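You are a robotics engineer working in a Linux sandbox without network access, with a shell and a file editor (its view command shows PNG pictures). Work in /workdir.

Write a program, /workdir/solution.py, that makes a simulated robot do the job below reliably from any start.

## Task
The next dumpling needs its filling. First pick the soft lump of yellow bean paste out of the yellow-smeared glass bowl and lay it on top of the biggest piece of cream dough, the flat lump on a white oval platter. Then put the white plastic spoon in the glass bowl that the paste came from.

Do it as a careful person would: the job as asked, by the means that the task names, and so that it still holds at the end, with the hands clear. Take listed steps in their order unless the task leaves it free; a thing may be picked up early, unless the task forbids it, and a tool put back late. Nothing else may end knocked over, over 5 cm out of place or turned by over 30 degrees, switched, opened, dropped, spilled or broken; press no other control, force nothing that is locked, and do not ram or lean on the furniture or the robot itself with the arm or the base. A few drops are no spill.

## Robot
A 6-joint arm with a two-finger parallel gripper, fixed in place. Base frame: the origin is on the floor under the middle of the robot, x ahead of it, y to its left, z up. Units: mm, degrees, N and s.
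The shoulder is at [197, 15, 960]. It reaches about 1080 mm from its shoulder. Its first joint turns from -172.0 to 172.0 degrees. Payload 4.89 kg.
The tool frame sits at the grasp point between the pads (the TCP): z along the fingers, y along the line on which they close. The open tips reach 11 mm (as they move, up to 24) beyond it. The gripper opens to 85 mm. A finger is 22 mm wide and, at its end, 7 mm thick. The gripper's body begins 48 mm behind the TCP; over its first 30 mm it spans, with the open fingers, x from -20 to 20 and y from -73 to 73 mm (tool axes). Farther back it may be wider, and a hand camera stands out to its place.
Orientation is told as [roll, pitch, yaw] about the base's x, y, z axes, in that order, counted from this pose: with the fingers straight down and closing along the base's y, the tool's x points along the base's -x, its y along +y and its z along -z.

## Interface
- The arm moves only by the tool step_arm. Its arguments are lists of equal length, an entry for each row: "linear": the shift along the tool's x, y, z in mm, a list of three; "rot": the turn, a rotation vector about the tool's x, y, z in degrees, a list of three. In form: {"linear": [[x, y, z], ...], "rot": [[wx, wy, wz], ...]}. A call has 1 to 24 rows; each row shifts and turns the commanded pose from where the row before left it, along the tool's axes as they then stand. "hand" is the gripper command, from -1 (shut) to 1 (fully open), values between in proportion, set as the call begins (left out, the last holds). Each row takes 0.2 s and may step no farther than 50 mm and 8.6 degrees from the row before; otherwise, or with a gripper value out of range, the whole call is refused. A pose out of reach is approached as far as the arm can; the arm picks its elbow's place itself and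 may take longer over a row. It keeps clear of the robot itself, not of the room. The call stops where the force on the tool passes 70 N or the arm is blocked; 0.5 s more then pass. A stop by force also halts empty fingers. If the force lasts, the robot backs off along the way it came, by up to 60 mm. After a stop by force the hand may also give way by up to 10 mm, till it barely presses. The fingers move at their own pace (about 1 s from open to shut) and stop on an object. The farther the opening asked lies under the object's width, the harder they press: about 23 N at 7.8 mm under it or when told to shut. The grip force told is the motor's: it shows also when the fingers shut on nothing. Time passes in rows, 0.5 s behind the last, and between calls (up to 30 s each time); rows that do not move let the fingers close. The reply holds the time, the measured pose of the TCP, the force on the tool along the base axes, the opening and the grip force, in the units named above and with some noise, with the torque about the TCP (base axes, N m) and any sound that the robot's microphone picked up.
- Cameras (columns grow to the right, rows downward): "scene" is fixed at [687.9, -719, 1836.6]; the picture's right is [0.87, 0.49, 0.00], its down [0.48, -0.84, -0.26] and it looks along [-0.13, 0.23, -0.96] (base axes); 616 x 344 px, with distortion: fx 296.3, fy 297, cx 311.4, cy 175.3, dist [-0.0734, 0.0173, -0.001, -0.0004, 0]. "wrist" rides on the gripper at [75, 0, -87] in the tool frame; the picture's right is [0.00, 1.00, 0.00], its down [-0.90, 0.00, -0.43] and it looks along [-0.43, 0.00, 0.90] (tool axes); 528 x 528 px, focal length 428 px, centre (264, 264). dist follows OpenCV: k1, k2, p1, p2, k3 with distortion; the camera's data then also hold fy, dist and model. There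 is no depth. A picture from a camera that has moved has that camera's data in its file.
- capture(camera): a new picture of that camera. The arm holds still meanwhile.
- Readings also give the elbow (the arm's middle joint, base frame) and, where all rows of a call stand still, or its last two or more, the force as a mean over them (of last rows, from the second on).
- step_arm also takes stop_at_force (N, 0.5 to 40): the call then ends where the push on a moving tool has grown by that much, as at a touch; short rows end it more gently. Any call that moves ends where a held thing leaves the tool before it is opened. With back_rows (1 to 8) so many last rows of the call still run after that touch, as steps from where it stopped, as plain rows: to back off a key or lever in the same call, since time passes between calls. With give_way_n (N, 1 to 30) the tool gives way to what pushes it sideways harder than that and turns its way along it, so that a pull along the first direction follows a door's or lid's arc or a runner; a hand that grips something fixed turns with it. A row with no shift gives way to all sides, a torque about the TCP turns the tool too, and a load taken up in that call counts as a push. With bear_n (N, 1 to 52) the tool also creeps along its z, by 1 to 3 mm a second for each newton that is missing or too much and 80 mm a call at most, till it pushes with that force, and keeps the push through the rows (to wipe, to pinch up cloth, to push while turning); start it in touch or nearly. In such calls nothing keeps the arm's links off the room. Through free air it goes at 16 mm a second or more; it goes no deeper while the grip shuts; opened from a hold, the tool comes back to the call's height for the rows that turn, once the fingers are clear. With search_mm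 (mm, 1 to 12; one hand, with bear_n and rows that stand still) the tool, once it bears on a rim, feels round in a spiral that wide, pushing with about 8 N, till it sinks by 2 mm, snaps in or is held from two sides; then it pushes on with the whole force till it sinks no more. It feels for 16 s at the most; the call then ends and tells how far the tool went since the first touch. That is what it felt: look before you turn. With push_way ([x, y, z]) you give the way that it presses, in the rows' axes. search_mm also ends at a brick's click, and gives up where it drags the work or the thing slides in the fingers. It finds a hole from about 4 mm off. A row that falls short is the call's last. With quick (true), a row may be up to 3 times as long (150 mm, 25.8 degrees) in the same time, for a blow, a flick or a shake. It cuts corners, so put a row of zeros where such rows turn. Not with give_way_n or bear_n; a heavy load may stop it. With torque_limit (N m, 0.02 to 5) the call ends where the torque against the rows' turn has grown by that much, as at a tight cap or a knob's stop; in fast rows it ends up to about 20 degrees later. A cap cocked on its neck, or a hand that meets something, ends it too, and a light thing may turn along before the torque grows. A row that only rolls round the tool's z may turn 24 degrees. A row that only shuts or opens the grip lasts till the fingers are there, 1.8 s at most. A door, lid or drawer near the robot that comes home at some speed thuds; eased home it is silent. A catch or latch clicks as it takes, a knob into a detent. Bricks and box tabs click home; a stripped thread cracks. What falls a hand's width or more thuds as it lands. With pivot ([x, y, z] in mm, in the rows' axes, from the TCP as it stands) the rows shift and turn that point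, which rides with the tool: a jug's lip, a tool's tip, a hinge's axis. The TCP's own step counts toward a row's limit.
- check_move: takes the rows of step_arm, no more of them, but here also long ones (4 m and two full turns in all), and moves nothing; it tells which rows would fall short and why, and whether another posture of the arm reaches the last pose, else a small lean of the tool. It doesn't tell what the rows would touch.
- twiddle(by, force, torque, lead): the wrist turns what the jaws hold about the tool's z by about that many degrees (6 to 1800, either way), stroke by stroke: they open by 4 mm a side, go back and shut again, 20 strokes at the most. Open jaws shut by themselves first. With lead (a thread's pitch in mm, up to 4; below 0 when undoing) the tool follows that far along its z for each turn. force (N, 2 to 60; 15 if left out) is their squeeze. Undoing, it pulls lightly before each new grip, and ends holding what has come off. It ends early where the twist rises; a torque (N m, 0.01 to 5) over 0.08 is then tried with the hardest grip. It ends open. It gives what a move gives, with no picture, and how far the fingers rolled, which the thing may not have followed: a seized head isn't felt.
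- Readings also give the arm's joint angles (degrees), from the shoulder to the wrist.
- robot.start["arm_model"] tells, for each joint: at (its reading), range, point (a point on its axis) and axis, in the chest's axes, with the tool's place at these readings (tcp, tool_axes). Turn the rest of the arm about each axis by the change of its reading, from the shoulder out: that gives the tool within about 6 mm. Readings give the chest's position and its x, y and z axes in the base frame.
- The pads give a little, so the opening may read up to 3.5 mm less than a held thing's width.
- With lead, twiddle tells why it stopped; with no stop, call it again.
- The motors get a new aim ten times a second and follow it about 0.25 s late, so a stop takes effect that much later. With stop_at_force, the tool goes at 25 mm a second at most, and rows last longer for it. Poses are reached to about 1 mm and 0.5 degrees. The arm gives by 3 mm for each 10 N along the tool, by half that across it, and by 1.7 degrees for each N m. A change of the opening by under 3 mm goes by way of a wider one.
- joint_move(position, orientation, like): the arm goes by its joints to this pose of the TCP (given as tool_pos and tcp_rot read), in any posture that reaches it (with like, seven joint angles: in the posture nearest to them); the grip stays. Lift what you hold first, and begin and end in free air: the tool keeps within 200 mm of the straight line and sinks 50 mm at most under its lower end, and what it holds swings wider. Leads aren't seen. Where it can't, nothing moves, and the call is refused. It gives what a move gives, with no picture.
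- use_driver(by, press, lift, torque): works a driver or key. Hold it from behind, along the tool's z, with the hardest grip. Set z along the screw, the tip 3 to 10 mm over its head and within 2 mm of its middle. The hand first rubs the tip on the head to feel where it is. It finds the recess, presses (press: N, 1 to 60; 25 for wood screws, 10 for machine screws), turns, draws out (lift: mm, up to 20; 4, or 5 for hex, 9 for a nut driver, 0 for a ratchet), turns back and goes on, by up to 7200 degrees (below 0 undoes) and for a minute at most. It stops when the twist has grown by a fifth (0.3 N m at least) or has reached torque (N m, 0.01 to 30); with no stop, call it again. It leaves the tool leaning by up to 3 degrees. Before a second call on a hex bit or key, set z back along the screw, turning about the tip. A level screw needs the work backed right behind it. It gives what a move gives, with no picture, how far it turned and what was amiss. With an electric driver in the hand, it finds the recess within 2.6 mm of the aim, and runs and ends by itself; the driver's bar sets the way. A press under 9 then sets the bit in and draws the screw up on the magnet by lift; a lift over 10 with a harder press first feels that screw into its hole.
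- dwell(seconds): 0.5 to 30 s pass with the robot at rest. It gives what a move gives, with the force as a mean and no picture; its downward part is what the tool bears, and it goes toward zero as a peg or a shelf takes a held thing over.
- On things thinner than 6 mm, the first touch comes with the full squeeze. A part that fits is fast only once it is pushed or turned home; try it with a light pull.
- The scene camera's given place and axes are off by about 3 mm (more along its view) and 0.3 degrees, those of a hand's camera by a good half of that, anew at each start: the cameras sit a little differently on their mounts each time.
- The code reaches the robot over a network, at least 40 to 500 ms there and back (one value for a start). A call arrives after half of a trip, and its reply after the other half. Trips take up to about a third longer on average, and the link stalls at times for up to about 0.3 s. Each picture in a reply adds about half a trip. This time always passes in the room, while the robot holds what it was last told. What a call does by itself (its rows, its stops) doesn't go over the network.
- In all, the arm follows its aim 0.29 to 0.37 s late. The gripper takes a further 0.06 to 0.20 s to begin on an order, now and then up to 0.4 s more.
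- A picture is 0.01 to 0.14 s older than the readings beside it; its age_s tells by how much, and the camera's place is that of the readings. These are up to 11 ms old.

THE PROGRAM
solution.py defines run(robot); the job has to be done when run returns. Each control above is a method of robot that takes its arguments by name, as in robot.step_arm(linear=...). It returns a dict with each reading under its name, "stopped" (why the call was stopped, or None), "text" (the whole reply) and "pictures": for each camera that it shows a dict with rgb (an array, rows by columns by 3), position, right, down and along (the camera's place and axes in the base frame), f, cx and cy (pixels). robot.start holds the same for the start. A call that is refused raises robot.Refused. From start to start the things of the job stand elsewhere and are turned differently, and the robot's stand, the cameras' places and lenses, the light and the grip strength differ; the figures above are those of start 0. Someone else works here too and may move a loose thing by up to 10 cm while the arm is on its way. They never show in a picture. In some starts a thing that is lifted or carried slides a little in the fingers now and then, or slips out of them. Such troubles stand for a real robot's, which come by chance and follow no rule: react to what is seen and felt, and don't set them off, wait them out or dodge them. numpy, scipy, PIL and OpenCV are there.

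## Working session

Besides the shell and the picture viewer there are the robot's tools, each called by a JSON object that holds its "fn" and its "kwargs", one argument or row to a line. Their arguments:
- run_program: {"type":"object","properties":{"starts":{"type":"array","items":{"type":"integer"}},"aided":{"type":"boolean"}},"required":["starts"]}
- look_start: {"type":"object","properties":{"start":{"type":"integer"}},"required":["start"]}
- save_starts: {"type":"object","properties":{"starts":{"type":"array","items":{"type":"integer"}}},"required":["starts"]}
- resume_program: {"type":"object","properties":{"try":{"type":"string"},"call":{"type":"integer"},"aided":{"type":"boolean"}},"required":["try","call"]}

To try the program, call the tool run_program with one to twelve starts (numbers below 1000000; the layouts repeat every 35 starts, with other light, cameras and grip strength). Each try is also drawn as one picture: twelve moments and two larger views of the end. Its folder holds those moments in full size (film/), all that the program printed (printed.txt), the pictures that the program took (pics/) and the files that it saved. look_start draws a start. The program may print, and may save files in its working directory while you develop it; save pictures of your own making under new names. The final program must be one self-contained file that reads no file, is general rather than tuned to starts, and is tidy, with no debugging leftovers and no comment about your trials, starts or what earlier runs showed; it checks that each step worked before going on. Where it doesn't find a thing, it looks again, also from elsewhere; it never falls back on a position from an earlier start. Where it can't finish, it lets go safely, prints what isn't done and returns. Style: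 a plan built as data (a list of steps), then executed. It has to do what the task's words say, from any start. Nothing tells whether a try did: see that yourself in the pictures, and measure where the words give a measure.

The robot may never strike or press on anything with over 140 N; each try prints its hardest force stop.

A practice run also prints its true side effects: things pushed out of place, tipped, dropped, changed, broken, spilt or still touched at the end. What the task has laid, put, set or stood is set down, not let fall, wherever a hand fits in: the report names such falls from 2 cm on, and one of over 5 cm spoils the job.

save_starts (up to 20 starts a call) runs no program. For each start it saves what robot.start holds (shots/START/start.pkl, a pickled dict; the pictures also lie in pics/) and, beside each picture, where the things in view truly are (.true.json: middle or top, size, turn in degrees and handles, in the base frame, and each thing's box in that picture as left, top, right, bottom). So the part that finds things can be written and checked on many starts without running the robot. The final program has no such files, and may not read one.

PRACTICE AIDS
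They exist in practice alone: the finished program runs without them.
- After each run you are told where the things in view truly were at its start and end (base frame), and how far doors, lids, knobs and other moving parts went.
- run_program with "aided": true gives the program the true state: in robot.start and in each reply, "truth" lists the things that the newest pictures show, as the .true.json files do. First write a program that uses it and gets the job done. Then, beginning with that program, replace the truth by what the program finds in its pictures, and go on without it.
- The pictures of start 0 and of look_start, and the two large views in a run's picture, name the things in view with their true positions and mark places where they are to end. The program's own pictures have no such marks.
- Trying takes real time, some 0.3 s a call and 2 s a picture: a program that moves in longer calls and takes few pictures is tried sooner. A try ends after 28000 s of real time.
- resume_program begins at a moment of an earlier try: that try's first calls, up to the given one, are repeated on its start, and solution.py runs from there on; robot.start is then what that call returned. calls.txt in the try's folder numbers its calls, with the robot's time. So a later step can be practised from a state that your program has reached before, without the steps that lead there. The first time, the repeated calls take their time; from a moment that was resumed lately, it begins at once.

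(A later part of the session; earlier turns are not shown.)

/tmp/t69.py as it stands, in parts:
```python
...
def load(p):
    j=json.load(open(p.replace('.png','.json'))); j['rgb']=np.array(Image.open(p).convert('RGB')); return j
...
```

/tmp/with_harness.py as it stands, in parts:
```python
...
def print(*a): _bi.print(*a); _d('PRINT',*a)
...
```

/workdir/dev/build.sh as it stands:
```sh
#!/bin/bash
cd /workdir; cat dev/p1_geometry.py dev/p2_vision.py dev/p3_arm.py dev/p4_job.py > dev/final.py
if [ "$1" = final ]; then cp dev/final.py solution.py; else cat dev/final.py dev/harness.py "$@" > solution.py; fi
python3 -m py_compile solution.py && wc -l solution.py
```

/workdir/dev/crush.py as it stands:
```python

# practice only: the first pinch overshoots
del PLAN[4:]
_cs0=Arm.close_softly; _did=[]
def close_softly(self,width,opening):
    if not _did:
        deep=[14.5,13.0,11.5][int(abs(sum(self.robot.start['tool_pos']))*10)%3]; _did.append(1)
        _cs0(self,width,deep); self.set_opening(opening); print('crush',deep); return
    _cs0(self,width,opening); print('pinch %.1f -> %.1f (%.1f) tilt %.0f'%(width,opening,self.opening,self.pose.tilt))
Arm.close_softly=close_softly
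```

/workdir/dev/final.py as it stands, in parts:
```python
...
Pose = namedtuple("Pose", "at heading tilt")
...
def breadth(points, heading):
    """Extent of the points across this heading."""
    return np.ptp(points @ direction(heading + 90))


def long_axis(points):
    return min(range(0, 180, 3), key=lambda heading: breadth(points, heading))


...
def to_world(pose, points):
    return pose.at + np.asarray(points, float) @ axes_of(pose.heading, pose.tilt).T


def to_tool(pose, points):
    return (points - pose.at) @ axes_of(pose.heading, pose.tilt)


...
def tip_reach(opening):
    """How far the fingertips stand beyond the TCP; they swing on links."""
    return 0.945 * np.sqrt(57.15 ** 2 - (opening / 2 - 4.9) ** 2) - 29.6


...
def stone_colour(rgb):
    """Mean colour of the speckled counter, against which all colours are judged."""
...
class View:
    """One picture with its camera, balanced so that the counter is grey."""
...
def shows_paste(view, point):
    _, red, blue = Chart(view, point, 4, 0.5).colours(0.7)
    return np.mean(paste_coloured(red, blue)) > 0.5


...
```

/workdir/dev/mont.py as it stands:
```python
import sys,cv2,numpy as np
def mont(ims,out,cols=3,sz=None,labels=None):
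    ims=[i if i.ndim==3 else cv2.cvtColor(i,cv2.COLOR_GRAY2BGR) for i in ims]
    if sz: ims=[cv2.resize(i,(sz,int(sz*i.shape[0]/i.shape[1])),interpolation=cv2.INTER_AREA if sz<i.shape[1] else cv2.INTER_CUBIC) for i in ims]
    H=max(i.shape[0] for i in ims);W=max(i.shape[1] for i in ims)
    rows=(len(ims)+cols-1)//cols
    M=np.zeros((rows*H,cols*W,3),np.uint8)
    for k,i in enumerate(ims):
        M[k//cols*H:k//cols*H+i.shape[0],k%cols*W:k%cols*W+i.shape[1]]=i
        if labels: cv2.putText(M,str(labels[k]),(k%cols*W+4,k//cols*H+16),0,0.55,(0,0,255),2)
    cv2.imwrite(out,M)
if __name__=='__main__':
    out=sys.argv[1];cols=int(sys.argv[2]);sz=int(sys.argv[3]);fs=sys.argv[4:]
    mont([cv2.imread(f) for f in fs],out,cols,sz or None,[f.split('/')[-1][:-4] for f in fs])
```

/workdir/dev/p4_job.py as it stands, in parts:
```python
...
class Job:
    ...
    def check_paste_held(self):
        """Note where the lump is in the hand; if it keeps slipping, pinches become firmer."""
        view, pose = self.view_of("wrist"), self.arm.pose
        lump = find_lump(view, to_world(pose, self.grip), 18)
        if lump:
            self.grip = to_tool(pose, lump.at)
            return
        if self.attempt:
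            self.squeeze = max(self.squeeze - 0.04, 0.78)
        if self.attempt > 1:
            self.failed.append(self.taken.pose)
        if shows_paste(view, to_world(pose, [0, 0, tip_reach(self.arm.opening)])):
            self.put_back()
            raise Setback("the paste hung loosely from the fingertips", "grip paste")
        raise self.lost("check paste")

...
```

```bash
cd /workdir; sed -n 80,125p runs/097_start9/debug.txt | cut -c1-220; P=runs/097_start9/pics; python3 dev/mont.py /tmp/a.png 3 500 $P/042_wrist.png $P/047_wrist.png $P/052_wrist.png $P/064_wrist.png $P/067_wrist.png $P/073_wrist.png
```

```text
44 t=65.8 grip_paste/pinch/floor_beside/lower/feel/send 16 {'stop_at_force': 2.5} [742.8, -557.0, 824.0] [-0.3, 0.3, -47.9] w 26.3 0.0 F [-0.5, 0.2, -0.3] stopped in row 8: the force on the tool changed by as much as was
       lower 0.9039253890873624
45 t=67.0 grip_paste/pinch/move/send 3 {} [742.0, -557.1, 825.0] [0.2, 0.1, -47.9] w 26.3 0.1 F [0.3, -0.2, 0.6]  
46 t=68.3 grip_paste/pinch/close_softly/close_softly/set_opening 1 {'hand': -0.67} [742.0, -557.1, 825.0] [0.2, 0.1, -47.9] w 14.4 0.0 F [-0.2, -0.5, -0.2]  
47 t=69.5 grip_paste/pinch/close_softly/close_softly/set_opening 1 {'hand': -0.42} [742.0, -557.1, 825.0] [0.2, 0.1, -47.9] w 24.2 0.1 F [-0.4, -0.2, -0.2]  
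48 t=70.8 grip_paste/pinch/close_softly/close_softly/set_opening 1 {'hand': -0.68} [742.0, -557.1, 825.0] [0.2, 0.1, -47.9] w 13.7 0.3 F [1.1, 0.9, -0.5]  
49 t=71.9 grip_paste/pinch/close_softly/close_softly/set_opening 1 {'hand': -0.43} [742.0, -557.1, 825.0] [0.2, 0.1, -47.9] w 24.2 0.1 F [-0.2, -0.1, 0.2]  
50 t=72.9 grip_paste/pinch/close_softly/close_softly/set_opening 1 {'hand': -0.69} [742.0, -557.1, 825.0] [0.2, 0.1, -47.9] w 13.7 0.3 F [0.2, 1.0, 0.1]  
PRINT pinch 15.5 -> 13.1 (13.7) tilt -0
51 t=75.6 lay_paste/rise/move/send 10 {} [742.4, -557.3, 902.8] [0.2, 0.1, -47.9] w 13.7 0.3 F [-0.1, 0.0, -0.4]  
52 PIC 10 wrist lay_paste/check_paste_held/view_of
      TRUE bean paste lump [739.0, -552.0, 873.0] None None
       find_lump (array([ 742.1, -557.8,  883.4]), 18, '->', (array([ 734.8, -548.7,  883.4]),), array([12. , 15.2]))
53 t=79.0 lay_paste/locate/look/travel/move/send 13 {} [791.1, -293.7, 885.4] [0.1, 5.1, -21.8] w 13.7 0.3 F [0.5, 0.9, 0.2]  
54 PIC 11 wrist lay_paste/locate/look/view_of
      TRUE bean paste lump [784.0, -290.0, 856.0] None None
       spot ('big piece of dough', array([ 750.8, -276.8,  812. ]), 120, '->', (array([ 745.6, -278.8,  812. ]),))
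       choose (0.9, (array([ 756.9, -281.2,  843.3]), -11.8, -0.3), 22.7, None, 'counter', 800.0)
55 t=80.9 lay_paste/move/send 5 {} [757.7, -281.6, 884.3] [0.2, 0.1, -11.9] w 13.7 0.3 F [0.7, -0.1, -0.1]  
56 PIC 12 wrist lay_paste/check_paste_held/view_of
      TRUE bean paste lump [752.0, -279.0, 854.0] None None
       find_lump (array([ 746.5, -279.1,  864.9]), 18, '->', None, None)
PRINT lay paste: the bean paste is not in the hand
57 t=83.0 check_paste/lies_at/rise/move/send 6 {} [757.5, -281.5, 945.3] [0.2, 0.1, -11.9] w 13.7 0.2 F [0.6, 0.4, 0.1]  
58 t=84.4 check_paste/lies_at/locate/look/travel/move/send 4 {} [750.1, -277.1, 1003.7] [0.0, 5.0, -21.9] w 13.7 0.3 F [0.2, -0.1, 0.5]  
59 PIC 13 wrist check_paste/lies_at/locate/look/view_of
      TRUE bean paste lump [743.0, -273.0, 974.0] None None
       spot ('bean paste', array([ 757.7, -281.6,  805.5]), 120, '->', (array([ 818.9, -304.4,  805.5]),))
60 t=86.1 check_paste/lies_at/locate/look/travel/move/send 4 {} [809.9, -300.7, 1004.6] [0.0, 5.1, -21.9] w 13.7 0.2 F [-0.4, 0.0, 0.4]  
61 PIC 14 wrist check_paste/lies_at/locate/look/view_of
      TRUE bean paste lump [802.0, -296.0, 975.0] None None
       spot ('bean paste', array([ 818.9, -304.4,  805.5]), 120, '->', (array([ 879.5, -328.4,  805.5]),))
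62 t=87.8 check_paste/lies_at/locate/look/travel/move/send 4 {} [840.0, -346.8, 1001.8] [0.3, -1.1, -21.9] w 13.7 0.0 F [0.1, 0.1, 0.9]  
63 PIC 15 wrist check_paste/lies_at/locate/look/view_of
      TRUE bean paste lump [835.0, -344.0, 971.0] None None
       spot ('bean paste', array([ 879.5, -328.4,  805.5]), 120, '->', None)
64 t=89.2 check_paste/lies_at/locate/search/spot_by_hand/look/travel/move/send 3 {} [851.6, -318.4, 1002.6] [0.3, -1.0, -21.9] w 13.7 0.1 F [0.2, 0.8, 0.3]  
65 PIC 16 wrist check_paste/lies_at/locate/search/spot_by_hand/look/view_of
      TRUE bean paste lump [847.0, -315.0, 972.0] None None
       spot ('bean paste', array([ 879.5, -328.4,  805.5]), 150, '->', None)
66 PIC 17 scene check_paste/lies_at/locate/search/view_of
67 t=93.3 check_paste/lies_at/locate/search/spot_by_hand/look/travel/move/send 5 {} [956.3, -299.5, 983.0] [0.0, -19.1, -18.6] w 13.7 0.1 F [0.8, -0.3, 0.3]  
68 PIC 18 wrist check_paste/lies_at/locate/search/spot_by_hand/look/view_of
      TRUE bean paste lump [955.0, -298.0, 949.0] None None
       spot ('bean paste', array([1039.5, -328.4,  805.5]), 150, '->', None)
69 PIC 19 scene check_paste/lies_at/locate/search/view_of
```

View /tmp/a.png

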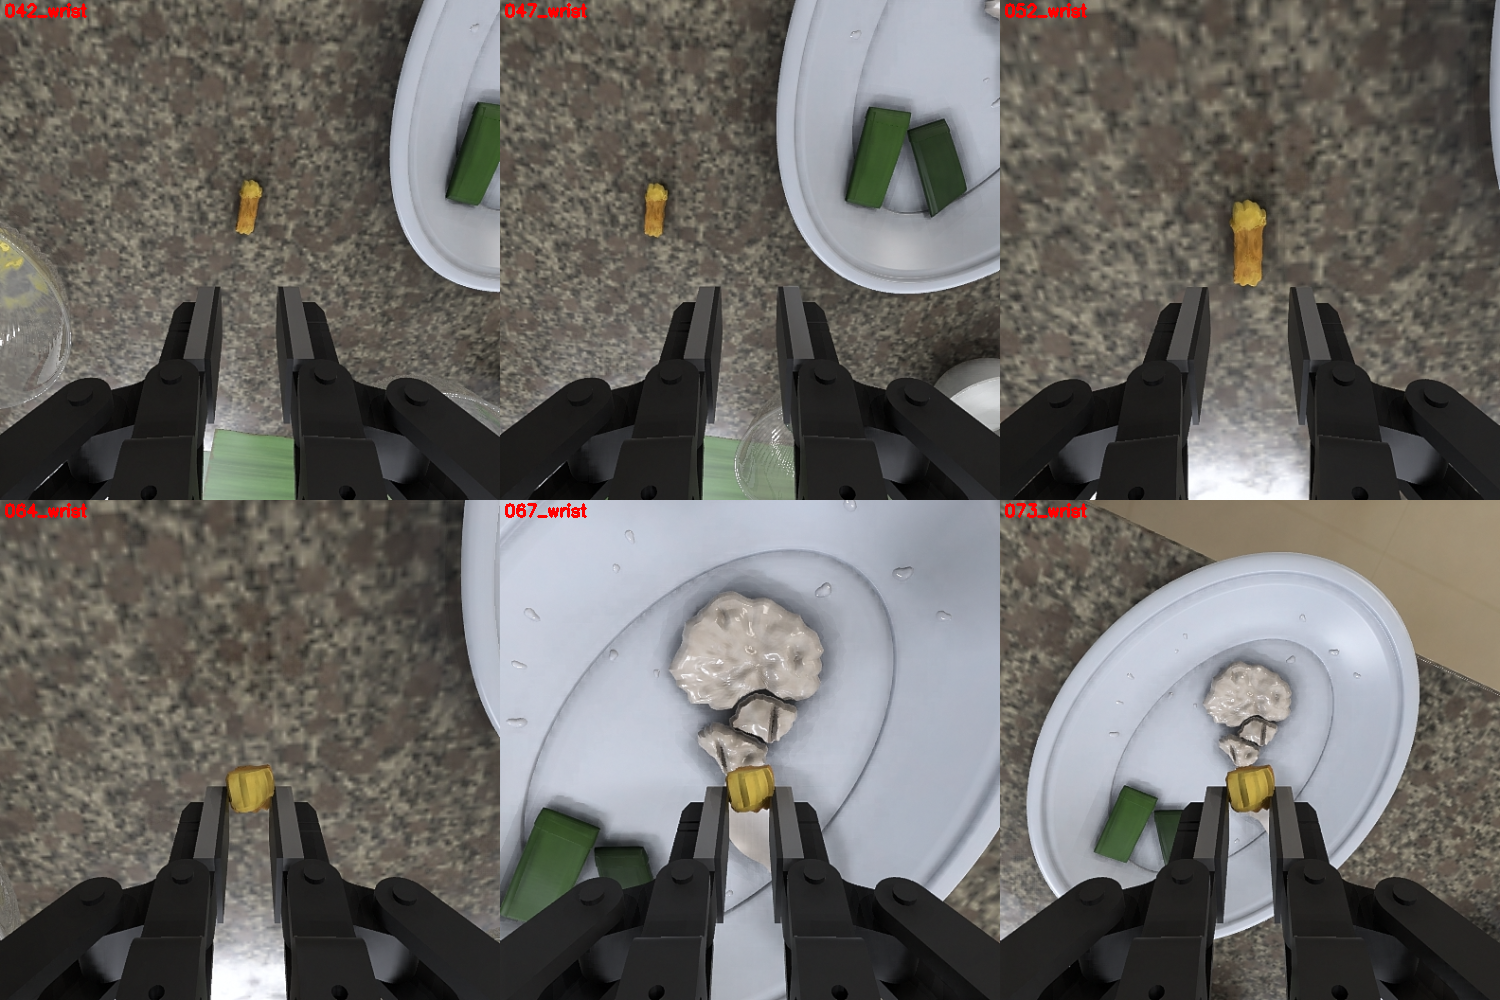

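```bash
cd /workdir; grep -n "def shows_paste" -B42 -A14 dev/p2_vision.py; grep -n "class View" -A75 dev/p2_vision.py; grep -n "def finger_points" -A14 dev/p1_geometry.py; grep -n "def tip_reach" -A8 dev/p1_geometry.py
```

```text
78-        """Leave out the part of the picture that these points cover."""
79-        hull = cv2.convexHull(np.round(self.project(points)).astype(np.int32))
80-        self.clear[grown(filled(self.clear.shape, hull), margin)] = 0
81-
82-    def pixel_size(self, point):
83-        return np.linalg.norm(point - self.eye) / self.picture["f"]
84-
85-    def sample(self, points, image):
86-        """Values of the image at a table of points, and which of them are in sight."""
87-        where = self.project(points)
88-        return (cv2.remap(image, where, None, cv2.INTER_LINEAR, borderMode=cv2.BORDER_REPLICATE),
89-                cv2.remap(self.clear, where, None, cv2.INTER_LINEAR) > 0.99)
90-
91-
92-class Chart:
93-    """A square of a level plane, as the view shows it, seen from straight above."""
94-
95-    def __init__(self, view, centre, half, cell):
96-        self.cell = cell
97-        self.corner = np.array(centre, float) - [half, half, 0]
98-        count = int(2 * half / cell) + 1
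99-        points = self.place(np.stack(np.meshgrid(np.arange(count), np.arange(count)), -1))
100-        image = blur(view.rgb, 0.4 * cell / view.pixel_size(np.array(centre, float)))
101-        self.rgb, self.seen = view.sample(points, image)
102-
103-    def place(self, cells):
104-        cells = np.asarray(cells, float)
105-        return self.corner + np.insert(cells * self.cell, 2, 0, axis=-1)
106-
107-    def colours(self, smoothing=0.0):
108-        return channels(blur(self.rgb, smoothing / self.cell))
109-
110-
111-def cell_for(view, point, finest):
112-    return float(np.clip(0.5 * view.pixel_size(point), finest, 2.0))
113-
114-
115-def paste_coloured(red, blue):
116-    """Deep yellow, or browned by a pinch."""
117-    return ((blue < -0.42) | ((red > 0.18) & (blue < -0.1))) & (red < 0.6)
118-
119-
120:def shows_paste(view, point):
121-    _, red, blue = Chart(view, point, 4, 0.5).colours(0.7)
122-    return np.mean(paste_coloured(red, blue)) > 0.5
123-
124-
125-def find_lump(view, near, radius):
126-    """The compact lump of paste; the smear in the bowl is paler and ragged."""
127-    chart = Chart(view, near, radius + 25, cell_for(view, near, 0.5))
128-    _, red, blue = chart.colours(0.7)
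129-    coloured = chart.seen & paste_coloured(red, blue)
130-    least_richness = 0.81 - 0.055 * chart.cell      # from afar the colour is washed out
131-    best, best_rank = None, 0.0
132-    for least_red in (-0.03, 0.035, 0.07):
133-        yellow = closed(coloured & (red > least_red), 2 / chart.cell)
134-        for contour in outlines(opened(yellow, 2.5 / chart.cell)):
49:class View:
50-    """One picture with its camera, balanced so that the counter is grey."""
51-
52-    def __init__(self, picture, stone, correction=0.0):
53-        self.picture = picture
54-        self.eye = np.array(picture["position"], float) + correction
55-        self.axes = np.array([picture[k] for k in ("right", "down", "along")], float).T
56-        raw = picture["rgb"]
57-        rgb = (raw.astype(np.float32) + 4) / stone.astype(np.float32)
58-        burnt_yellow = (raw[..., 0] > 245) & (raw[..., 2] < 180)
59-        rgb[..., 0] = np.maximum(rgb[..., 0], 1.1 * rgb[..., 1] * burnt_yellow)
60-        self.rgb = rgb
61-        self.clear = np.ones(raw.shape[:2], np.float32)
62-
63-    def project(self, points):
64-        local = (np.asarray(points, float) - self.eye) @ self.axes
65-        depth = np.maximum(local[..., 2], 1.0)
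66-        x, y = (np.clip(local[..., k] / depth, -1.6, 1.6) for k in (0, 1))
67-        k1, k2, p1, p2, k3 = self.picture.get("dist", np.zeros(5))
68-        r2 = x * x + y * y
69-        gain = 1 + r2 * (k1 + r2 * (k2 + r2 * k3))
70-        x, y = (x * gain + 2 * p1 * x * y + p2 * (r2 + 2 * x * x),
71-                y * gain + 2 * p2 * x * y + p1 * (r2 + 2 * y * y))
72-        f = self.picture["f"]
73-        return np.stack([f * x + self.picture["cx"] - 0.5,
74-                         self.picture.get("fy", f) * y + self.picture["cy"] - 0.5],
75-                        -1).astype(np.float32)
76-
77-    def hide(self, points, margin=3):
78-        """Leave out the part of the picture that these points cover."""
79-        hull = cv2.convexHull(np.round(self.project(points)).astype(np.int32))
80-        self.clear[grown(filled(self.clear.shape, hull), margin)] = 0
81-
82-    def pixel_size(self, point):
83-        return np.linalg.norm(point - self.eye) / self.picture["f"]
84-
85-    def sample(self, points, image):
86-        """Values of the image at a table of points, and which of them are in sight."""
87-        where = self.project(points)
88-        return (cv2.remap(image, where, None, cv2.INTER_LINEAR, borderMode=cv2.BORDER_REPLICATE),
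89-                cv2.remap(self.clear, where, None, cv2.INTER_LINEAR) > 0.99)
90-
91-
92-class Chart:
93-    """A square of a level plane, as the view shows it, seen from straight above."""
94-
95-    def __init__(self, view, centre, half, cell):
96-        self.cell = cell
97-        self.corner = np.array(centre, float) - [half, half, 0]
98-        count = int(2 * half / cell) + 1
99-        points = self.place(np.stack(np.meshgrid(np.arange(count), np.arange(count)), -1))
100-        image = blur(view.rgb, 0.4 * cell / view.pixel_size(np.array(centre, float)))
101-        self.rgb, self.seen = view.sample(points, image)
102-
103-    def place(self, cells):
104-        cells = np.asarray(cells, float)
105-        return self.corner + np.insert(cells * self.cell, 2, 0, axis=-1)
106-
107-    def colours(self, smoothing=0.0):
108-        return channels(blur(self.rgb, smoothing / self.cell))
109-
110-
111-def cell_for(view, point, finest):
112-    return float(np.clip(0.5 * view.pixel_size(point), finest, 2.0))
113-
114-
115-def paste_coloured(red, blue):
116-    """Deep yellow, or browned by a pinch."""
117-    return ((blue < -0.42) | ((red > 0.18) & (blue < -0.1))) & (red < 0.6)
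118-
119-
120-def shows_paste(view, point):
121-    _, red, blue = Chart(view, point, 4, 0.5).colours(0.7)
122-    return np.mean(paste_coloured(red, blue)) > 0.5
123-
124-
117:def finger_points(opening):
118-    """Points of the finger on the tool's +y side, with its linkage."""
119-    inner, tip, knuckle = opening / 2, tip_reach(opening), 58 + 0.18 * opening
120-    back = np.array([(11, inner + 7.5, tip), (11, inner + 8, tip - 14), (13, inner + 14, tip - 32),
121-                     (19, inner + 24, tip - 46), (19, knuckle, -62), (19, knuckle, -74)])
122-    levels = np.concatenate([np.linspace(a, b, 4) for a, b in zip(back, back[1:])])
123-    return np.array([(side * x, across, z) for x, y, z in levels for side in (-1, 0, 1)
124-                     for across in np.linspace(inner, y, 3)])
125-
126-
127-def hand_points(opening):
128-    """Points of the whole hand in the tool frame: fingers, body, side box and camera."""
129-    finger = finger_points(opening)
130-    body = [39 * direction(a) + [0, 0, z] for a in range(0, 360, 15) for z in range(-150, -59, 10)]
131-    boxes = [list(product(*np.linspace(low, high, 5).T)) for low, high in
108:def tip_reach(opening):
109-    """How far the fingertips stand beyond the TCP; they swing on links."""
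110-    return 0.945 * np.sqrt(57.15 ** 2 - (opening / 2 - 4.9) ** 2) - 29.6
111-
112-
113-def tips_height(pose, opening):
114-    return to_world(pose, [[x, 0, tip_reach(opening)] for x in (-11, 11)])[:, 2].min()
115-
116-
```

```bash
cd /workdir; cat > /tmp/t70.py <<'E'
import glob,re,numpy as np
rows=[]
for f in sorted(glob.glob('runs/0[6-9]*/debug.txt')):
    L=open(f).read().split('\n')
    for i,l in enumerate(L):
        if 'check_paste_held/view_of' in l:
            for m in L[i+1:i+6]:
                if 'find_lump' in m:
                    n=[float(x) for x in re.findall(r'-?\d+\.?\d*',m)]
                    if len(n)>=9: rows.append((f.split('/')[1],round(np.hypot(n[0]-n[4],n[1]-n[5]),1),n[7],n[8],round(n[7]*n[8])))
                    else: rows.append((f.split('/')[1],None,0,0,0))
                    break
print(len(rows), sum(r[1] is None for r in rows))
ok=[r for r in rows if r[1] is not None]
print(np.percentile([r[4] for r in ok],[0,1,2,5,25,50,100]), np.percentile([r[1] for r in ok],[50,90,95,99,100]))
for r in sorted(ok,key=lambda r:r[4])[:25]: print(r)
print()
for r in sorted(ok,key=lambda r:-r[1])[:15]: print(r)
E
python3 /tmp/t70.py; sed -n 125,155p dev/p2_vision.py
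```

```text
159 51
[182.   324.61 350.34 395.5  516.5  573.   835.  ] [ 0.75   2.6    3.465  7.79  11.7  ]
('097_start9', np.float64(11.7), 12.0, 15.2, 182)
('079_start17', np.float64(1.8), 35.9, 9.0, 323)
('079_start17', np.float64(0.3), 9.5, 36.4, 346)
('079_start11', np.float64(2.3), 15.9, 23.7, 377)
('079_start11', np.float64(0.3), 15.8, 24.8, 392)
('079_start6', np.float64(0.8), 14.0, 28.0, 392)
('079_start6', np.float64(0.2), 14.1, 28.5, 402)
('078_start1', np.float64(2.6), 29.3, 13.8, 404)
('078_start6', np.float64(3.5), 29.9, 14.3, 428)
('097_start21', np.float64(0.6), 10.4, 41.2, 428)
('097_start21', np.float64(0.1), 10.2, 42.1, 429)
('079_start13', np.float64(0.4), 10.3, 42.1, 434)
('079_start13', np.float64(0.4), 10.5, 42.3, 444)
('078_start11', np.float64(8.0), 25.1, 17.9, 449)
('078_start11', np.float64(0.2), 25.4, 17.7, 450)
('097_start0', np.float64(0.2), 10.9, 41.5, 452)
('079_start17', np.float64(2.4), 17.7, 25.7, 455)
('078_start6', np.float64(0.9), 32.2, 14.3, 460)
('078_start1', np.float64(2.1), 32.7, 14.2, 464)
('097_start13', np.float64(0.1), 12.5, 39.1, 489)
('097_start13', np.float64(0.8), 12.4, 39.6, 491)
('079_start1', np.float64(3.4), 17.8, 27.9, 497)
('097_start0', np.float64(1.3), 11.8, 42.2, 498)
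('097_start3', np.float64(0.5), 12.1, 41.6, 503)
('097_start3', np.float64(0.6), 12.0, 42.1, 505)

('097_start9', np.float64(11.7), 12.0, 15.2, 182)
('078_start11', np.float64(8.0), 25.1, 17.9, 449)
('078_start2', np.float64(5.0), 17.0, 35.7, 607)
('094_start2', np.float64(4.2), 17.3, 35.7, 618)
('079_start6', np.float64(3.6), 33.5, 18.5, 620)
('078_start6', np.float64(3.5), 29.9, 14.3, 428)
('079_start1', np.float64(3.4), 17.8, 27.9, 497)
('079_start17', np.float64(3.3), 17.0, 36.4, 619)
('078_start13', np.float64(3.1), 15.6, 38.6, 602)
('078_start9', np.float64(3.0), 16.6, 35.6, 591)
('078_start1', np.float64(2.6), 29.3, 13.8, 404)
('078_start13', np.float64(2.6), 15.6, 36.4, 568)
('079_start1', np.float64(2.6), 40.5, 13.8, 559)
('079_start16', np.float64(2.6), 16.3, 38.2, 623)
('078_start1', np.float64(2.5), 15.2, 36.4, 553)
def find_lump(view, near, radius):
    """The compact lump of paste; the smear in the bowl is paler and ragged."""
    chart = Chart(view, near, radius + 25, cell_for(view, near, 0.5))
    _, red, blue = chart.colours(0.7)
    coloured = chart.seen & paste_coloured(red, blue)
    least_richness = 0.81 - 0.055 * chart.cell      # from afar the colour is washed out
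    best, best_rank = None, 0.0
    for least_red in (-0.03, 0.035, 0.07):
        yellow = closed(coloured & (red > least_red), 2 / chart.cell)
        for contour in outlines(opened(yellow, 2.5 / chart.cell)):
            area = (cv2.contourArea(contour) + len(contour) / 2) * chart.cell ** 2
            if not 160 < area < 1100:
                continue
            short, long = sorted(np.add(cv2.minAreaRect(contour)[1], 1) * chart.cell)
            inside = filled(yellow.shape, contour)
            depth, warmth = -np.percentile(blue[inside], 25), np.median(red[inside])
            at = chart.place(np.argwhere(inside).mean(0)[::-1])
            if (long > 55 or area < 0.6 * short * long or depth < 0.48
                    or depth + 3 * warmth < least_richness or apart(at, near) > radius):
                continue
            around = grown(inside, 10 / chart.cell) & ~inside
            alone = 1 - np.mean(blue[around] < -0.35)
            rank = (min(depth, 0.75) + 4 * min(warmth, 0.11) + 0.5 * alone
                    + 0.3 * min(area / 500, 1) - 0.2 * apart(at, near) / radius)
            if rank > best_rank + 0.03:
                best, best_rank = Patch(at, chart.place(contour[:, 0])), rank
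    return best


def find_clutter(view, near):
    """Square millimetres round the lump that are taken up by something other than the ground."""
```

```bash
cd /workdir; grep -n "def breadth" -A8 dev/p*.py; grep -n "def long_axis" -A8 dev/p*.py; python3 - <<'E'
import re
s=open('dev/p4_job.py').read()
s=s.replace('''        if lump:
            self.grip = to_tool(pose, lump.at)
            return
''','''        if lump and breadth(lump.outline, long_axis(lump.outline) + 90) > 19:   # else on end
            self.grip = to_tool(pose, lump.at)
            return
''')
s=s.replace('''        if shows_paste(view, to_world(pose, [0, 0, tip_reach(self.arm.opening)])):
''','''        tips = to_world(pose, [[x, 0, tip_reach(self.arm.opening)] for x in (-6, 0, 6, 12)])
        if any(shows_paste(view, point) for point in tips):
''')
open('dev/p4_job.py','w').write(s)
E
dev/build.sh dev/crush.py
cat > /tmp/t71.py <<'E'
import sys,glob,pickle,re,numpy as np
sys.path.insert(0,'dev'); import final as F
for f in sorted(glob.glob('runs/0[6-9]*/debug.txt')):
    L=open(f).read().split('\n'); log=None
    for i,l in enumerate(L):
        if 'check_paste_held/view_of' in l:
            m=[m for m in L[i+1:i+6] if 'find_lump' in m][0]
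            if 'None, None' not in m and '097_start9' not in f: continue
            try: log=log or pickle.load(open(f.replace('debug.txt','log.pkl'),'rb'))
            except Exception as e: break
            e=log[int(l.split()[2])]
            st=F.stone_colour([x for x in log if x['cam']=='wrist'][0]['pic']['rgb'])
            v=F.View(e['pic'],st); pose=F.Pose(np.array(e['p'],float),e['rpy'][2],-e['rpy'][1])
            tips=F.to_world(pose,[[x,0,F.tip_reach(e['width'])] for x in (-6,0,6,12)])
            t=e['truth'].get('bean paste lump')
            print(f.split('/')[1],[int(F.shows_paste(v,p)) for p in tips],None if not t else np.round(F.to_tool(pose,np.array(t['centre'],float))))
E
python3 /tmp/t71.py
```

```text
dev/p1_geometry.py:66:def breadth(points, heading):
dev/p1_geometry.py-67-    """Extent of the points across this heading."""
dev/p1_geometry.py-68-    return np.ptp(points @ direction(heading + 90))
dev/p1_geometry.py-69-
dev/p1_geometry.py-70-
dev/p1_geometry.py-71-def long_axis(points):
dev/p1_geometry.py-72-    return min(range(0, 180, 3), key=lambda heading: breadth(points, heading))
dev/p1_geometry.py-73-
dev/p1_geometry.py-74-
dev/p1_geometry.py:71:def long_axis(points):
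dev/p1_geometry.py-72-    return min(range(0, 180, 3), key=lambda heading: breadth(points, heading))
dev/p1_geometry.py-73-
dev/p1_geometry.py-74-
dev/p1_geometry.py-75-def at_height(point, z):
dev/p1_geometry.py-76-    return np.array([point[0], point[1], z], float)
dev/p1_geometry.py-77-
dev/p1_geometry.py-78-
dev/p1_geometry.py-79-def axes_of(heading, tilt):
1295 solution.py
078_start1 [0, 0, 0, 0] [ 1. -0. 89.]
078_start1 [0, 0, 0, 0] [ 2. -0. 86.]
078_start1 [0, 0, 0, 0] [-2. -0. 93.]
078_start1 [0, 0, 0, 1] [-10.  -1.  98.]
078_start1 [0, 0, 0, 0] [16.  9. 95.]
078_start11 [0, 0, 0, 0] [-3. -2. 87.]
078_start11 [0, 0, 0, 0] [-2. -1. 87.]
078_start11 [0, 0, 0, 0] [-7. -2. 90.]
078_start11 [0, 0, 0, 0] [ 1. -1. 90.]
078_start11 [0, 0, 0, 0] [-1.  1. 86.]
078_start13 [0, 0, 0, 0] [ 3.  0. 87.]
078_start2 [0, 0, 0, 0] [-8.  3. 93.]
078_start2 [0, 0, 0, 0] [-9.  3. 93.]
078_start2 [0, 0, 0, 0] [-10.   3.  95.]
078_start2 [0, 0, 0, 0] [-10.   3.  95.]
078_start2 [0, 0, 0, 0] [ 5.  3. 98.]
078_start6 [0, 0, 0, 0] [-2.  1. 88.]
078_start6 [0, 0, 0, 0] [-1.  2. 88.]
078_start6 [0, 0, 0, 0] [-8.  1. 93.]
078_start6 [0, 0, 0, 0] [-6. -1. 85.]
078_start6 [0, 0, 0, 0] [-0. -0. 82.]
078_start9 [0, 0, 0, 0] [-7.  2. 97.]
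078_start9 [0, 0, 0, 0] [-26. -46.  67.]
079_start1 [0, 0, 0, 0] [21.  6. 89.]
079_start1 [0, 0, 0, 0] [20.  4. 91.]
079_start11 [0, 0, 0, 1] [-16.   1.  91.]
079_start11 [0, 0, 0, 1] [-16.   1.  90.]
079_start11 [0, 0, 0, 1] [-13.   0.  90.]
079_start11 [0, 0, 0, 1] [-14.   1.  91.]
079_start11 [0, 0, 0, 1] [-12.   2.  89.]
079_start13 [0, 0, 0, 0] [ 3.  1. 81.]
079_start13 [0, 0, 0, 0] [ 2.  1. 82.]
079_start16 [0, 0, 0, 1] [-11.   2.  86.]
079_start16 [0, 0, 0, 0] [-11.   2.  88.]
079_start16 [0, 0, 0, 1] [-11.   2.  84.]
079_start16 [0, 0, 0, 0] [-13.   3.  88.]
079_start16 [0, 0, 0, 1] [-13.  -1.  92.]
079_start16 [0, 0, 0, 1] [-11.   1.  88.]
079_start17 [0, 0, 0, 0] [-10. -25.  66.]
090_start6 [0, 0, 1, 1] [-0.  1. 19.]
097_start0 [0, 0, 0, 0] [-1. -1. 96.]
097_start13 [0, 0, 0, 0] [ 3.  1. 96.]
097_start181 [0, 0, 0, 0] [-2. -0. 96.]
097_start200 [0, 0, 0, 0] [-1.  1. 96.]
097_start200 [0, 0, 0, 0] [ 1. -4. 96.]
097_start21 [0, 0, 0, 0] [-2.  1. 97.]
097_start28 [0, 0, 0, 0] [-2. -0. 94.]
097_start28 [0, 0, 0, 0] [-14.  10.  99.]
097_start3 [0, 0, 0, 0] [-1. -1. 96.]
097_start9 [0, 0, 0, 0] [ 3.  0. 96.]
097_start9 [0, 0, 1, 1] [ 6.  1. 30.]
097_start9 [0, 0, 1, 1] [ 6.  1. 30.]
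```

```bash
cd /workdir; sed -i 's/for x in (-6, 0, 6, 12)\])/for x in (-6, 0, 6)])/' dev/p4_job.py; dev/build.sh dev/crush.py; grep -n "for x in (-6" solution.py
```

```text
1295 solution.py
1030:        tips = to_world(pose, [[x, 0, tip_reach(self.arm.opening)] for x in (-6, 0, 6)])
```

{"fn": "run_program", "kwargs": {
  "starts": [9,44,79,28,200,5,16,30],
  "aided": true
}}

```text
start 9: the program ran to its end; ended at 97 s after 63 calls; force stops 0; side effects: none; picture: runs/098_start9/film.png
truly, at the start (base frame, mm): bean paste lump middle [741.0, -560.0, 805.0]; dough lump middle [748.0, -277.0, 810.0]; plastic spoon middle [859.0, -298.0, 823.0], turned -174.0 degrees; glass paste bowl middle [658.0, -753.0, 832.0], turned -56.0 degrees; leaf shred middle [582.0, -459.0, 801.0]
truly, at the end (base frame, mm): bean paste lump middle [745.0, -274.0, 821.0]; dough lump middle [748.0, -277.0, 810.0]; plastic spoon middle [859.0, -298.0, 823.0], turned -174.0 degrees; glass paste bowl middle [658.0, -753.0, 832.0], turned -56.0 degrees; dough piece middle [776.0, -280.0, 811.0]; dough piece middle [784.0, -298.0, 811.0]; oval platter middle [793.0, -323.0, 818.0], turned -151.0 degrees; untied leaf parcel middle [842.0, -380.0, 810.0]; untied leaf parcel middle [810.0, -410.0, 811.0]; rice bowl middle [1049.0, -452.0, 826.0], turned -135.0 degrees; glass oil bowl middle [992.0, -579.0, 832.0], turned -135.0 degrees
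truly, parts that move: top island drawer unit drawer slides from 0 (shut) to 475 (open) mm: 0 at the start, 0 to 0 on the way, 0 at the end
crush 11.5
lay paste: the bean paste is not in the hand
check paste: the paste does not lie on the dough
pinch 14.5 -> 12.8 (12.6) tilt 0
Done: the paste lies on the dough and the spoon in the paste bowl.

start 44: the program ran to its end; ended at 95 s after 59 calls; force stops 0; side effects: none; picture: runs/098_start44/film.png
truly, at the start (base frame, mm): bean paste lump middle [741.0, -560.0, 805.0]; dough lump middle [748.0, -277.0, 810.0]; plastic spoon middle [859.0, -298.0, 823.0], turned -174.0 degrees; glass paste bowl middle [658.0, -753.0, 832.0], turned -56.0 degrees; dinner plate middle [368.0, -820.0, 812.0], turned -135.0 degrees
truly, at the end (base frame, mm): bean paste lump middle [746.0, -276.0, 821.0]; dough lump middle [748.0, -277.0, 810.0]; plastic spoon middle [859.0, -298.0, 823.0], turned -174.0 degrees; glass paste bowl middle [658.0, -753.0, 832.0], turned -56.0 degrees; dough piece middle [776.0, -280.0, 811.0]; dough piece middle [784.0, -298.0, 811.0]; oval platter middle [793.0, -323.0, 818.0], turned -150.0 degrees; untied leaf parcel middle [842.0, -380.0, 810.0]; untied leaf parcel middle [810.0, -410.0, 811.0]; rice bowl middle [1049.0, -452.0, 826.0], turned -135.0 degrees; tied leaf parcel middle [1089.0, -185.0, 810.0]; glass oil bowl middle [992.0, -579.0, 832.0], turned -135.0 degrees
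truly, parts that move: top island drawer unit drawer slides from 0 (shut) to 475 (open) mm: 0 at the start, 0 to 0 on the way, 0 at the end
crush 14.5
lay paste: the bean paste is not in the hand
check paste: the paste does not lie on the dough
pinch 17.0 -> 15.0 (14.6) tilt -0
Done: the paste lies on the dough and the spoon in the paste bowl.

start 79: the program ran to its end; ended at 104 s after 61 calls; force stops 0; side effects: none; picture: runs/098_start79/film.png
truly, at the start (base frame, mm): bean paste lump middle [741.0, -560.0, 805.0]; dough lump middle [748.0, -277.0, 810.0]; plastic spoon middle [859.0, -298.0, 823.0], turned -174.0 degrees; glass paste bowl middle [658.0, -753.0, 832.0], turned -56.0 degrees; leaf shred middle [583.0, -459.0, 801.0]; leaf shred middle [588.0, -468.0, 801.0]; dinner plate middle [368.0, -820.0, 812.0], turned -135.0 degrees
truly, at the end (base frame, mm): bean paste lump middle [745.0, -280.0, 821.0]; dough lump middle [748.0, -277.0, 810.0]; plastic spoon middle [859.0, -298.0, 823.0], turned -174.0 degrees; glass paste bowl middle [658.0, -753.0, 832.0], turned -56.0 degrees; dough piece middle [776.0, -280.0, 811.0]; dough piece middle [784.0, -298.0, 811.0]; oval platter middle [793.0, -323.0, 818.0], turned -150.0 degrees; untied leaf parcel middle [810.0, -410.0, 811.0]; rice bowl middle [1049.0, -452.0, 826.0], turned -135.0 degrees; tied leaf parcel middle [1089.0, -185.0, 810.0]; tied leaf parcel middle [1099.0, -218.0, 813.0]; leaf tie middle [1119.0, -260.0, 817.0]; glass oil bowl middle [992.0, -579.0, 832.0], turned -135.0 degrees
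truly, parts that move: top island drawer unit drawer slides from 0 (shut) to 475 (open) mm: 0 at the start, 0 to 0 on the way, 0 at the end; third island drawer unit drawer slides from 0 (shut) to 475 (open) mm: 0 at the start, 0 to 0 on the way, 0 at the end
crush 13.0
lay paste: the bean paste is not in the hand
check paste: the paste does not lie on the dough
pinch 16.0 -> 13.8 (13.9) tilt -0
Done: the paste lies on the dough and the spoon in the paste bowl.

start 28: the program ran to its end; ended at 136 s after 84 calls; force stops 0; side effects: none; picture: runs/098_start28/film.png
truly, at the start (base frame, mm): bean paste lump middle [635.0, -524.0, 805.0]; dough lump middle [642.0, -242.0, 810.0]; plastic spoon middle [753.0, -263.0, 823.0], turned -174.0 degrees; glass paste bowl middle [628.0, -691.0, 832.0], turned 178.0 degrees; dough piece middle [670.0, -245.0, 811.0]; dough piece middle [678.0, -263.0, 811.0]; oval platter middle [687.0, -288.0, 818.0], turned -150.0 degrees
truly, at the end (base frame, mm): bean paste lump middle [640.0, -239.0, 821.0]; dough lump middle [642.0, -242.0, 810.0]; plastic spoon middle [753.0, -263.0, 823.0], turned -174.0 degrees; glass paste bowl middle [628.0, -691.0, 832.0], turned 178.0 degrees; dough piece middle [670.0, -245.0, 811.0]; dough piece middle [678.0, -263.0, 811.0]; oval platter middle [687.0, -288.0, 818.0], turned -150.0 degrees; untied leaf parcel middle [736.0, -345.0, 810.0]; untied leaf parcel middle [704.0, -375.0, 811.0]; rice bowl middle [943.0, -417.0, 826.0], turned -135.0 degrees; glass oil bowl middle [886.0, -544.0, 832.0], turned -135.0 degrees
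truly, parts that move: top island drawer unit drawer slides from 0 (shut) to 475 (open) mm: 0 at the start, 0 to 0 on the way, 0 at the end
crush 11.5
lay paste: the bean paste is not in the hand
check paste: the paste does not lie on the dough
pinch 16.1 -> 13.5 (13.9) tilt -0
lay paste: the bean paste is not in the hand
check paste: the paste does not lie on the dough
pinch 16.1 -> 13.0 (13.0) tilt 0
Done: the paste lies on the dough and the spoon in the paste bowl.

start 200: the program ran to its end; ended at 141 s after 82 calls; force stops 0; side effects: none; picture: runs/098_start200/film.png
truly, at the start (base frame, mm): bean paste lump middle [741.0, -560.0, 805.0]; dough lump middle [748.0, -277.0, 810.0]; plastic spoon middle [859.0, -298.0, 823.0], turned -174.0 degrees; glass paste bowl middle [726.0, -695.0, 832.0], turned 82.0 degrees
truly, at the end (base frame, mm): bean paste lump middle [747.0, -278.0, 822.0]; dough lump middle [748.0, -277.0, 810.0]; plastic spoon middle [859.0, -298.0, 823.0], turned -174.0 degrees; glass paste bowl middle [726.0, -695.0, 832.0], turned 82.0 degrees; dough piece middle [776.0, -280.0, 811.0]; dough piece middle [784.0, -298.0, 811.0]; oval platter middle [793.0, -323.0, 818.0], turned -150.0 degrees; untied leaf parcel middle [842.0, -380.0, 810.0]; untied leaf parcel middle [810.0, -410.0, 811.0]; rice bowl middle [1049.0, -452.0, 826.0], turned -135.0 degrees; tied leaf parcel middle [1089.0, -185.0, 810.0]; tied leaf parcel middle [1099.0, -218.0, 813.0]; leaf tie middle [1119.0, -260.0, 817.0]; glass oil bowl middle [992.0, -579.0, 832.0], turned -135.0 degrees
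truly, parts that move: top island drawer unit drawer slides from 0 (shut) to 475 (open) mm: 0 at the start, 0 to 0 on the way, 0 at the end
crush 14.5
lay paste: the bean paste is not in the hand
check paste: the paste does not lie on the dough
pinch 14.8 -> 11.9 (12.7) tilt 0
lay paste: the bean paste is not in the hand
check paste: the paste does not lie on the dough
pinch 14.4 -> 11.2 (11.0) tilt -0
Done: the paste lies on the dough and the spoon in the paste bowl.

start 5: the program ran to its end; ended at 164 s after 95 calls; force stops 0; side effects: none; picture: runs/098_start5/film.png
truly, at the start (base frame, mm): bean paste lump middle [706.0, -595.0, 805.0]; dough lump middle [712.0, -313.0, 810.0]; plastic spoon middle [824.0, -334.0, 823.0], turned -174.0 degrees; glass paste bowl middle [673.0, -719.0, 832.0], turned -42.0 degrees
truly, at the end (base frame, mm): bean paste lump middle [710.0, -315.0, 824.0]; dough lump middle [712.0, -313.0, 810.0]; plastic spoon middle [824.0, -334.0, 823.0], turned -174.0 degrees; glass paste bowl middle [673.0, -719.0, 832.0], turned -42.0 degrees; dough piece middle [741.0, -315.0, 811.0]; dough piece middle [749.0, -334.0, 811.0]; oval platter middle [758.0, -358.0, 818.0], turned -150.0 degrees; untied leaf parcel middle [806.0, -416.0, 810.0]; untied leaf parcel middle [775.0, -445.0, 811.0]; rice bowl middle [1013.0, -487.0, 826.0], turned -135.0 degrees; tied leaf parcel middle [1054.0, -221.0, 810.0]; tied leaf parcel middle [1064.0, -253.0, 813.0]; leaf tie middle [1083.0, -296.0, 817.0]; glass oil bowl middle [956.0, -614.0, 832.0], turned -135.0 degrees
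truly, parts that move: second island drawer unit drawer slides from 0 (shut) to 475 (open) mm: 0 at the start, 0 to 0 on the way, 0 at the end; third island drawer unit drawer slides from 0 (shut) to 475 (open) mm: 0 at the start, 0 to 0 on the way, 0 at the end
crush 13.0
lay paste: the bean paste is not in the hand
check paste: the paste does not lie on the dough
pinch 20.6 -> 15.2 (15.9) tilt 5
check paste: the paste does not lie on the dough
pinch 20.1 -> 17.6 (17.6) tilt -0
Done: the paste lies on the dough and the spoon in the paste bowl.

start 16: the program ran to its end; ended at 107 s after 61 calls; force stops 0; side effects: none; picture: runs/098_start16/film.png
truly, at the start (base frame, mm): bean paste lump middle [741.0, -560.0, 805.0]; dough lump middle [748.0, -277.0, 810.0]; plastic spoon middle [859.0, -298.0, 823.0], turned -174.0 degrees; glass paste bowl middle [704.0, -759.0, 832.0], turned -56.0 degrees; dinner plate middle [368.0, -820.0, 812.0], turned -135.0 degrees
truly, at the end (base frame, mm): bean paste lump middle [743.0, -279.0, 822.0]; dough lump middle [748.0, -277.0, 810.0]; plastic spoon middle [859.0, -298.0, 823.0], turned -174.0 degrees; glass paste bowl middle [704.0, -759.0, 832.0], turned -56.0 degrees; dough piece middle [776.0, -280.0, 811.0]; dough piece middle [784.0, -298.0, 811.0]; oval platter middle [793.0, -323.0, 818.0], turned -150.0 degrees; untied leaf parcel middle [842.0, -380.0, 810.0]; untied leaf parcel middle [810.0, -410.0, 811.0]; rice bowl middle [1049.0, -452.0, 826.0], turned -135.0 degrees; glass oil bowl middle [992.0, -579.0, 832.0], turned -135.0 degrees
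truly, parts that move: top island drawer unit drawer slides from 0 (shut) to 475 (open) mm: 0 at the start, 0 to 0 on the way, 0 at the end
crush 13.0
lay paste: the bean paste is not in the hand
check paste: the paste does not lie on the dough
pinch 16.4 -> 14.3 (14.2) tilt 0
Done: the paste lies on the dough and the spoon in the paste bowl.

start 30: the program ran to its end; ended at 118 s after 59 calls; force stops 0; side effects: none; picture: runs/098_start30/film.png
truly, at the start (base frame, mm): bean paste lump middle [671.0, -489.0, 805.0]; dough lump middle [677.0, -207.0, 810.0]; plastic spoon middle [788.0, -227.0, 823.0], turned -174.0 degrees; glass paste bowl middle [627.0, -655.0, 832.0], turned 51.0 degrees; leaf shred middle [512.0, -388.0, 801.0]; leaf shred middle [518.0, -397.0, 801.0]; dough piece middle [706.0, -209.0, 811.0]; dough piece middle [713.0, -228.0, 811.0]; oval platter middle [723.0, -252.0, 818.0], turned -150.0 degrees
truly, at the end (base frame, mm): bean paste lump middle [670.0, -192.0, 820.0]; dough lump middle [677.0, -207.0, 810.0]; plastic spoon middle [788.0, -227.0, 823.0], turned -174.0 degrees; glass paste bowl middle [627.0, -655.0, 832.0], turned 51.0 degrees; dough piece middle [706.0, -209.0, 811.0]; dough piece middle [713.0, -228.0, 811.0]; oval platter middle [723.0, -252.0, 818.0], turned -150.0 degrees; untied leaf parcel middle [771.0, -309.0, 810.0]; untied leaf parcel middle [739.0, -339.0, 811.0]; rice bowl middle [978.0, -381.0, 826.0], turned -135.0 degrees; glass oil bowl middle [921.0, -508.0, 832.0], turned -135.0 degrees
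truly, parts that move: top island drawer unit drawer slides from 0 (shut) to 475 (open) mm: 0 at the start, 0 to 0 on the way, 0 at the end
crush 14.5
lay paste: the bean paste is not in the hand
check paste: the paste does not lie on the dough
pinch 16.1 -> 13.2 (13.6) tilt -0
Done: the paste lies on the dough and the spoon in the paste bowl.
```

```bash
cd /workdir; cat /tmp/t63.py; cat /tmp/ends.py; python3 /tmp/t63.py 098_start30 098_start5 098_start9 098_start28 098_start200 098_start16 098_start44 098_start79
```

```text
import sys,glob,numpy as np,cv2
from PIL import Image
out=[]
for r in sys.argv[1:]:
    P=sorted(glob.glob('/workdir/runs/'+r+'/pics/*wrist.png'))
    a=np.array(Image.open(P[-1]).convert('RGB'))[170:270,214:314]
    im=cv2.resize(a,(250,250),interpolation=cv2.INTER_CUBIC)
    cv2.putText(im,r.split('start')[-1],(4,14),0,0.5,(255,0,0),1); out.append(im)
while len(out)%4: out.append(np.zeros_like(out[0]))
Image.fromarray(np.vstack([np.hstack(out[i:i+4]) for i in range(0,len(out),4)])).save('/tmp/a.png')
import sys,glob,numpy as np,cv2
from PIL import Image
out=[]
for r in sorted(glob.glob('/workdir/runs/'+sys.argv[1]+'_start*')):
    P=sorted(glob.glob(r+'/pics/*wrist.png'))
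    a=np.array(Image.open(P[-1]).convert('RGB'))[145:305,184:344]
    b=np.array(Image.open(P[-2]).convert('RGB'))[65:385,104:424]
    im=np.hstack([cv2.resize(a,(200,200),interpolation=cv2.INTER_CUBIC),cv2.resize(b,(200,200),interpolation=cv2.INTER_AREA)])
    cv2.putText(im,r.split('start')[-1],(4,14),0,0.5,(255,0,0),1); out.append(im)
while len(out)%3: out.append(np.zeros_like(out[0]))
Image.fromarray(np.vstack([np.hstack(out[i:i+3]) for i in range(0,len(out),3)])).save('/tmp/a.png')
```

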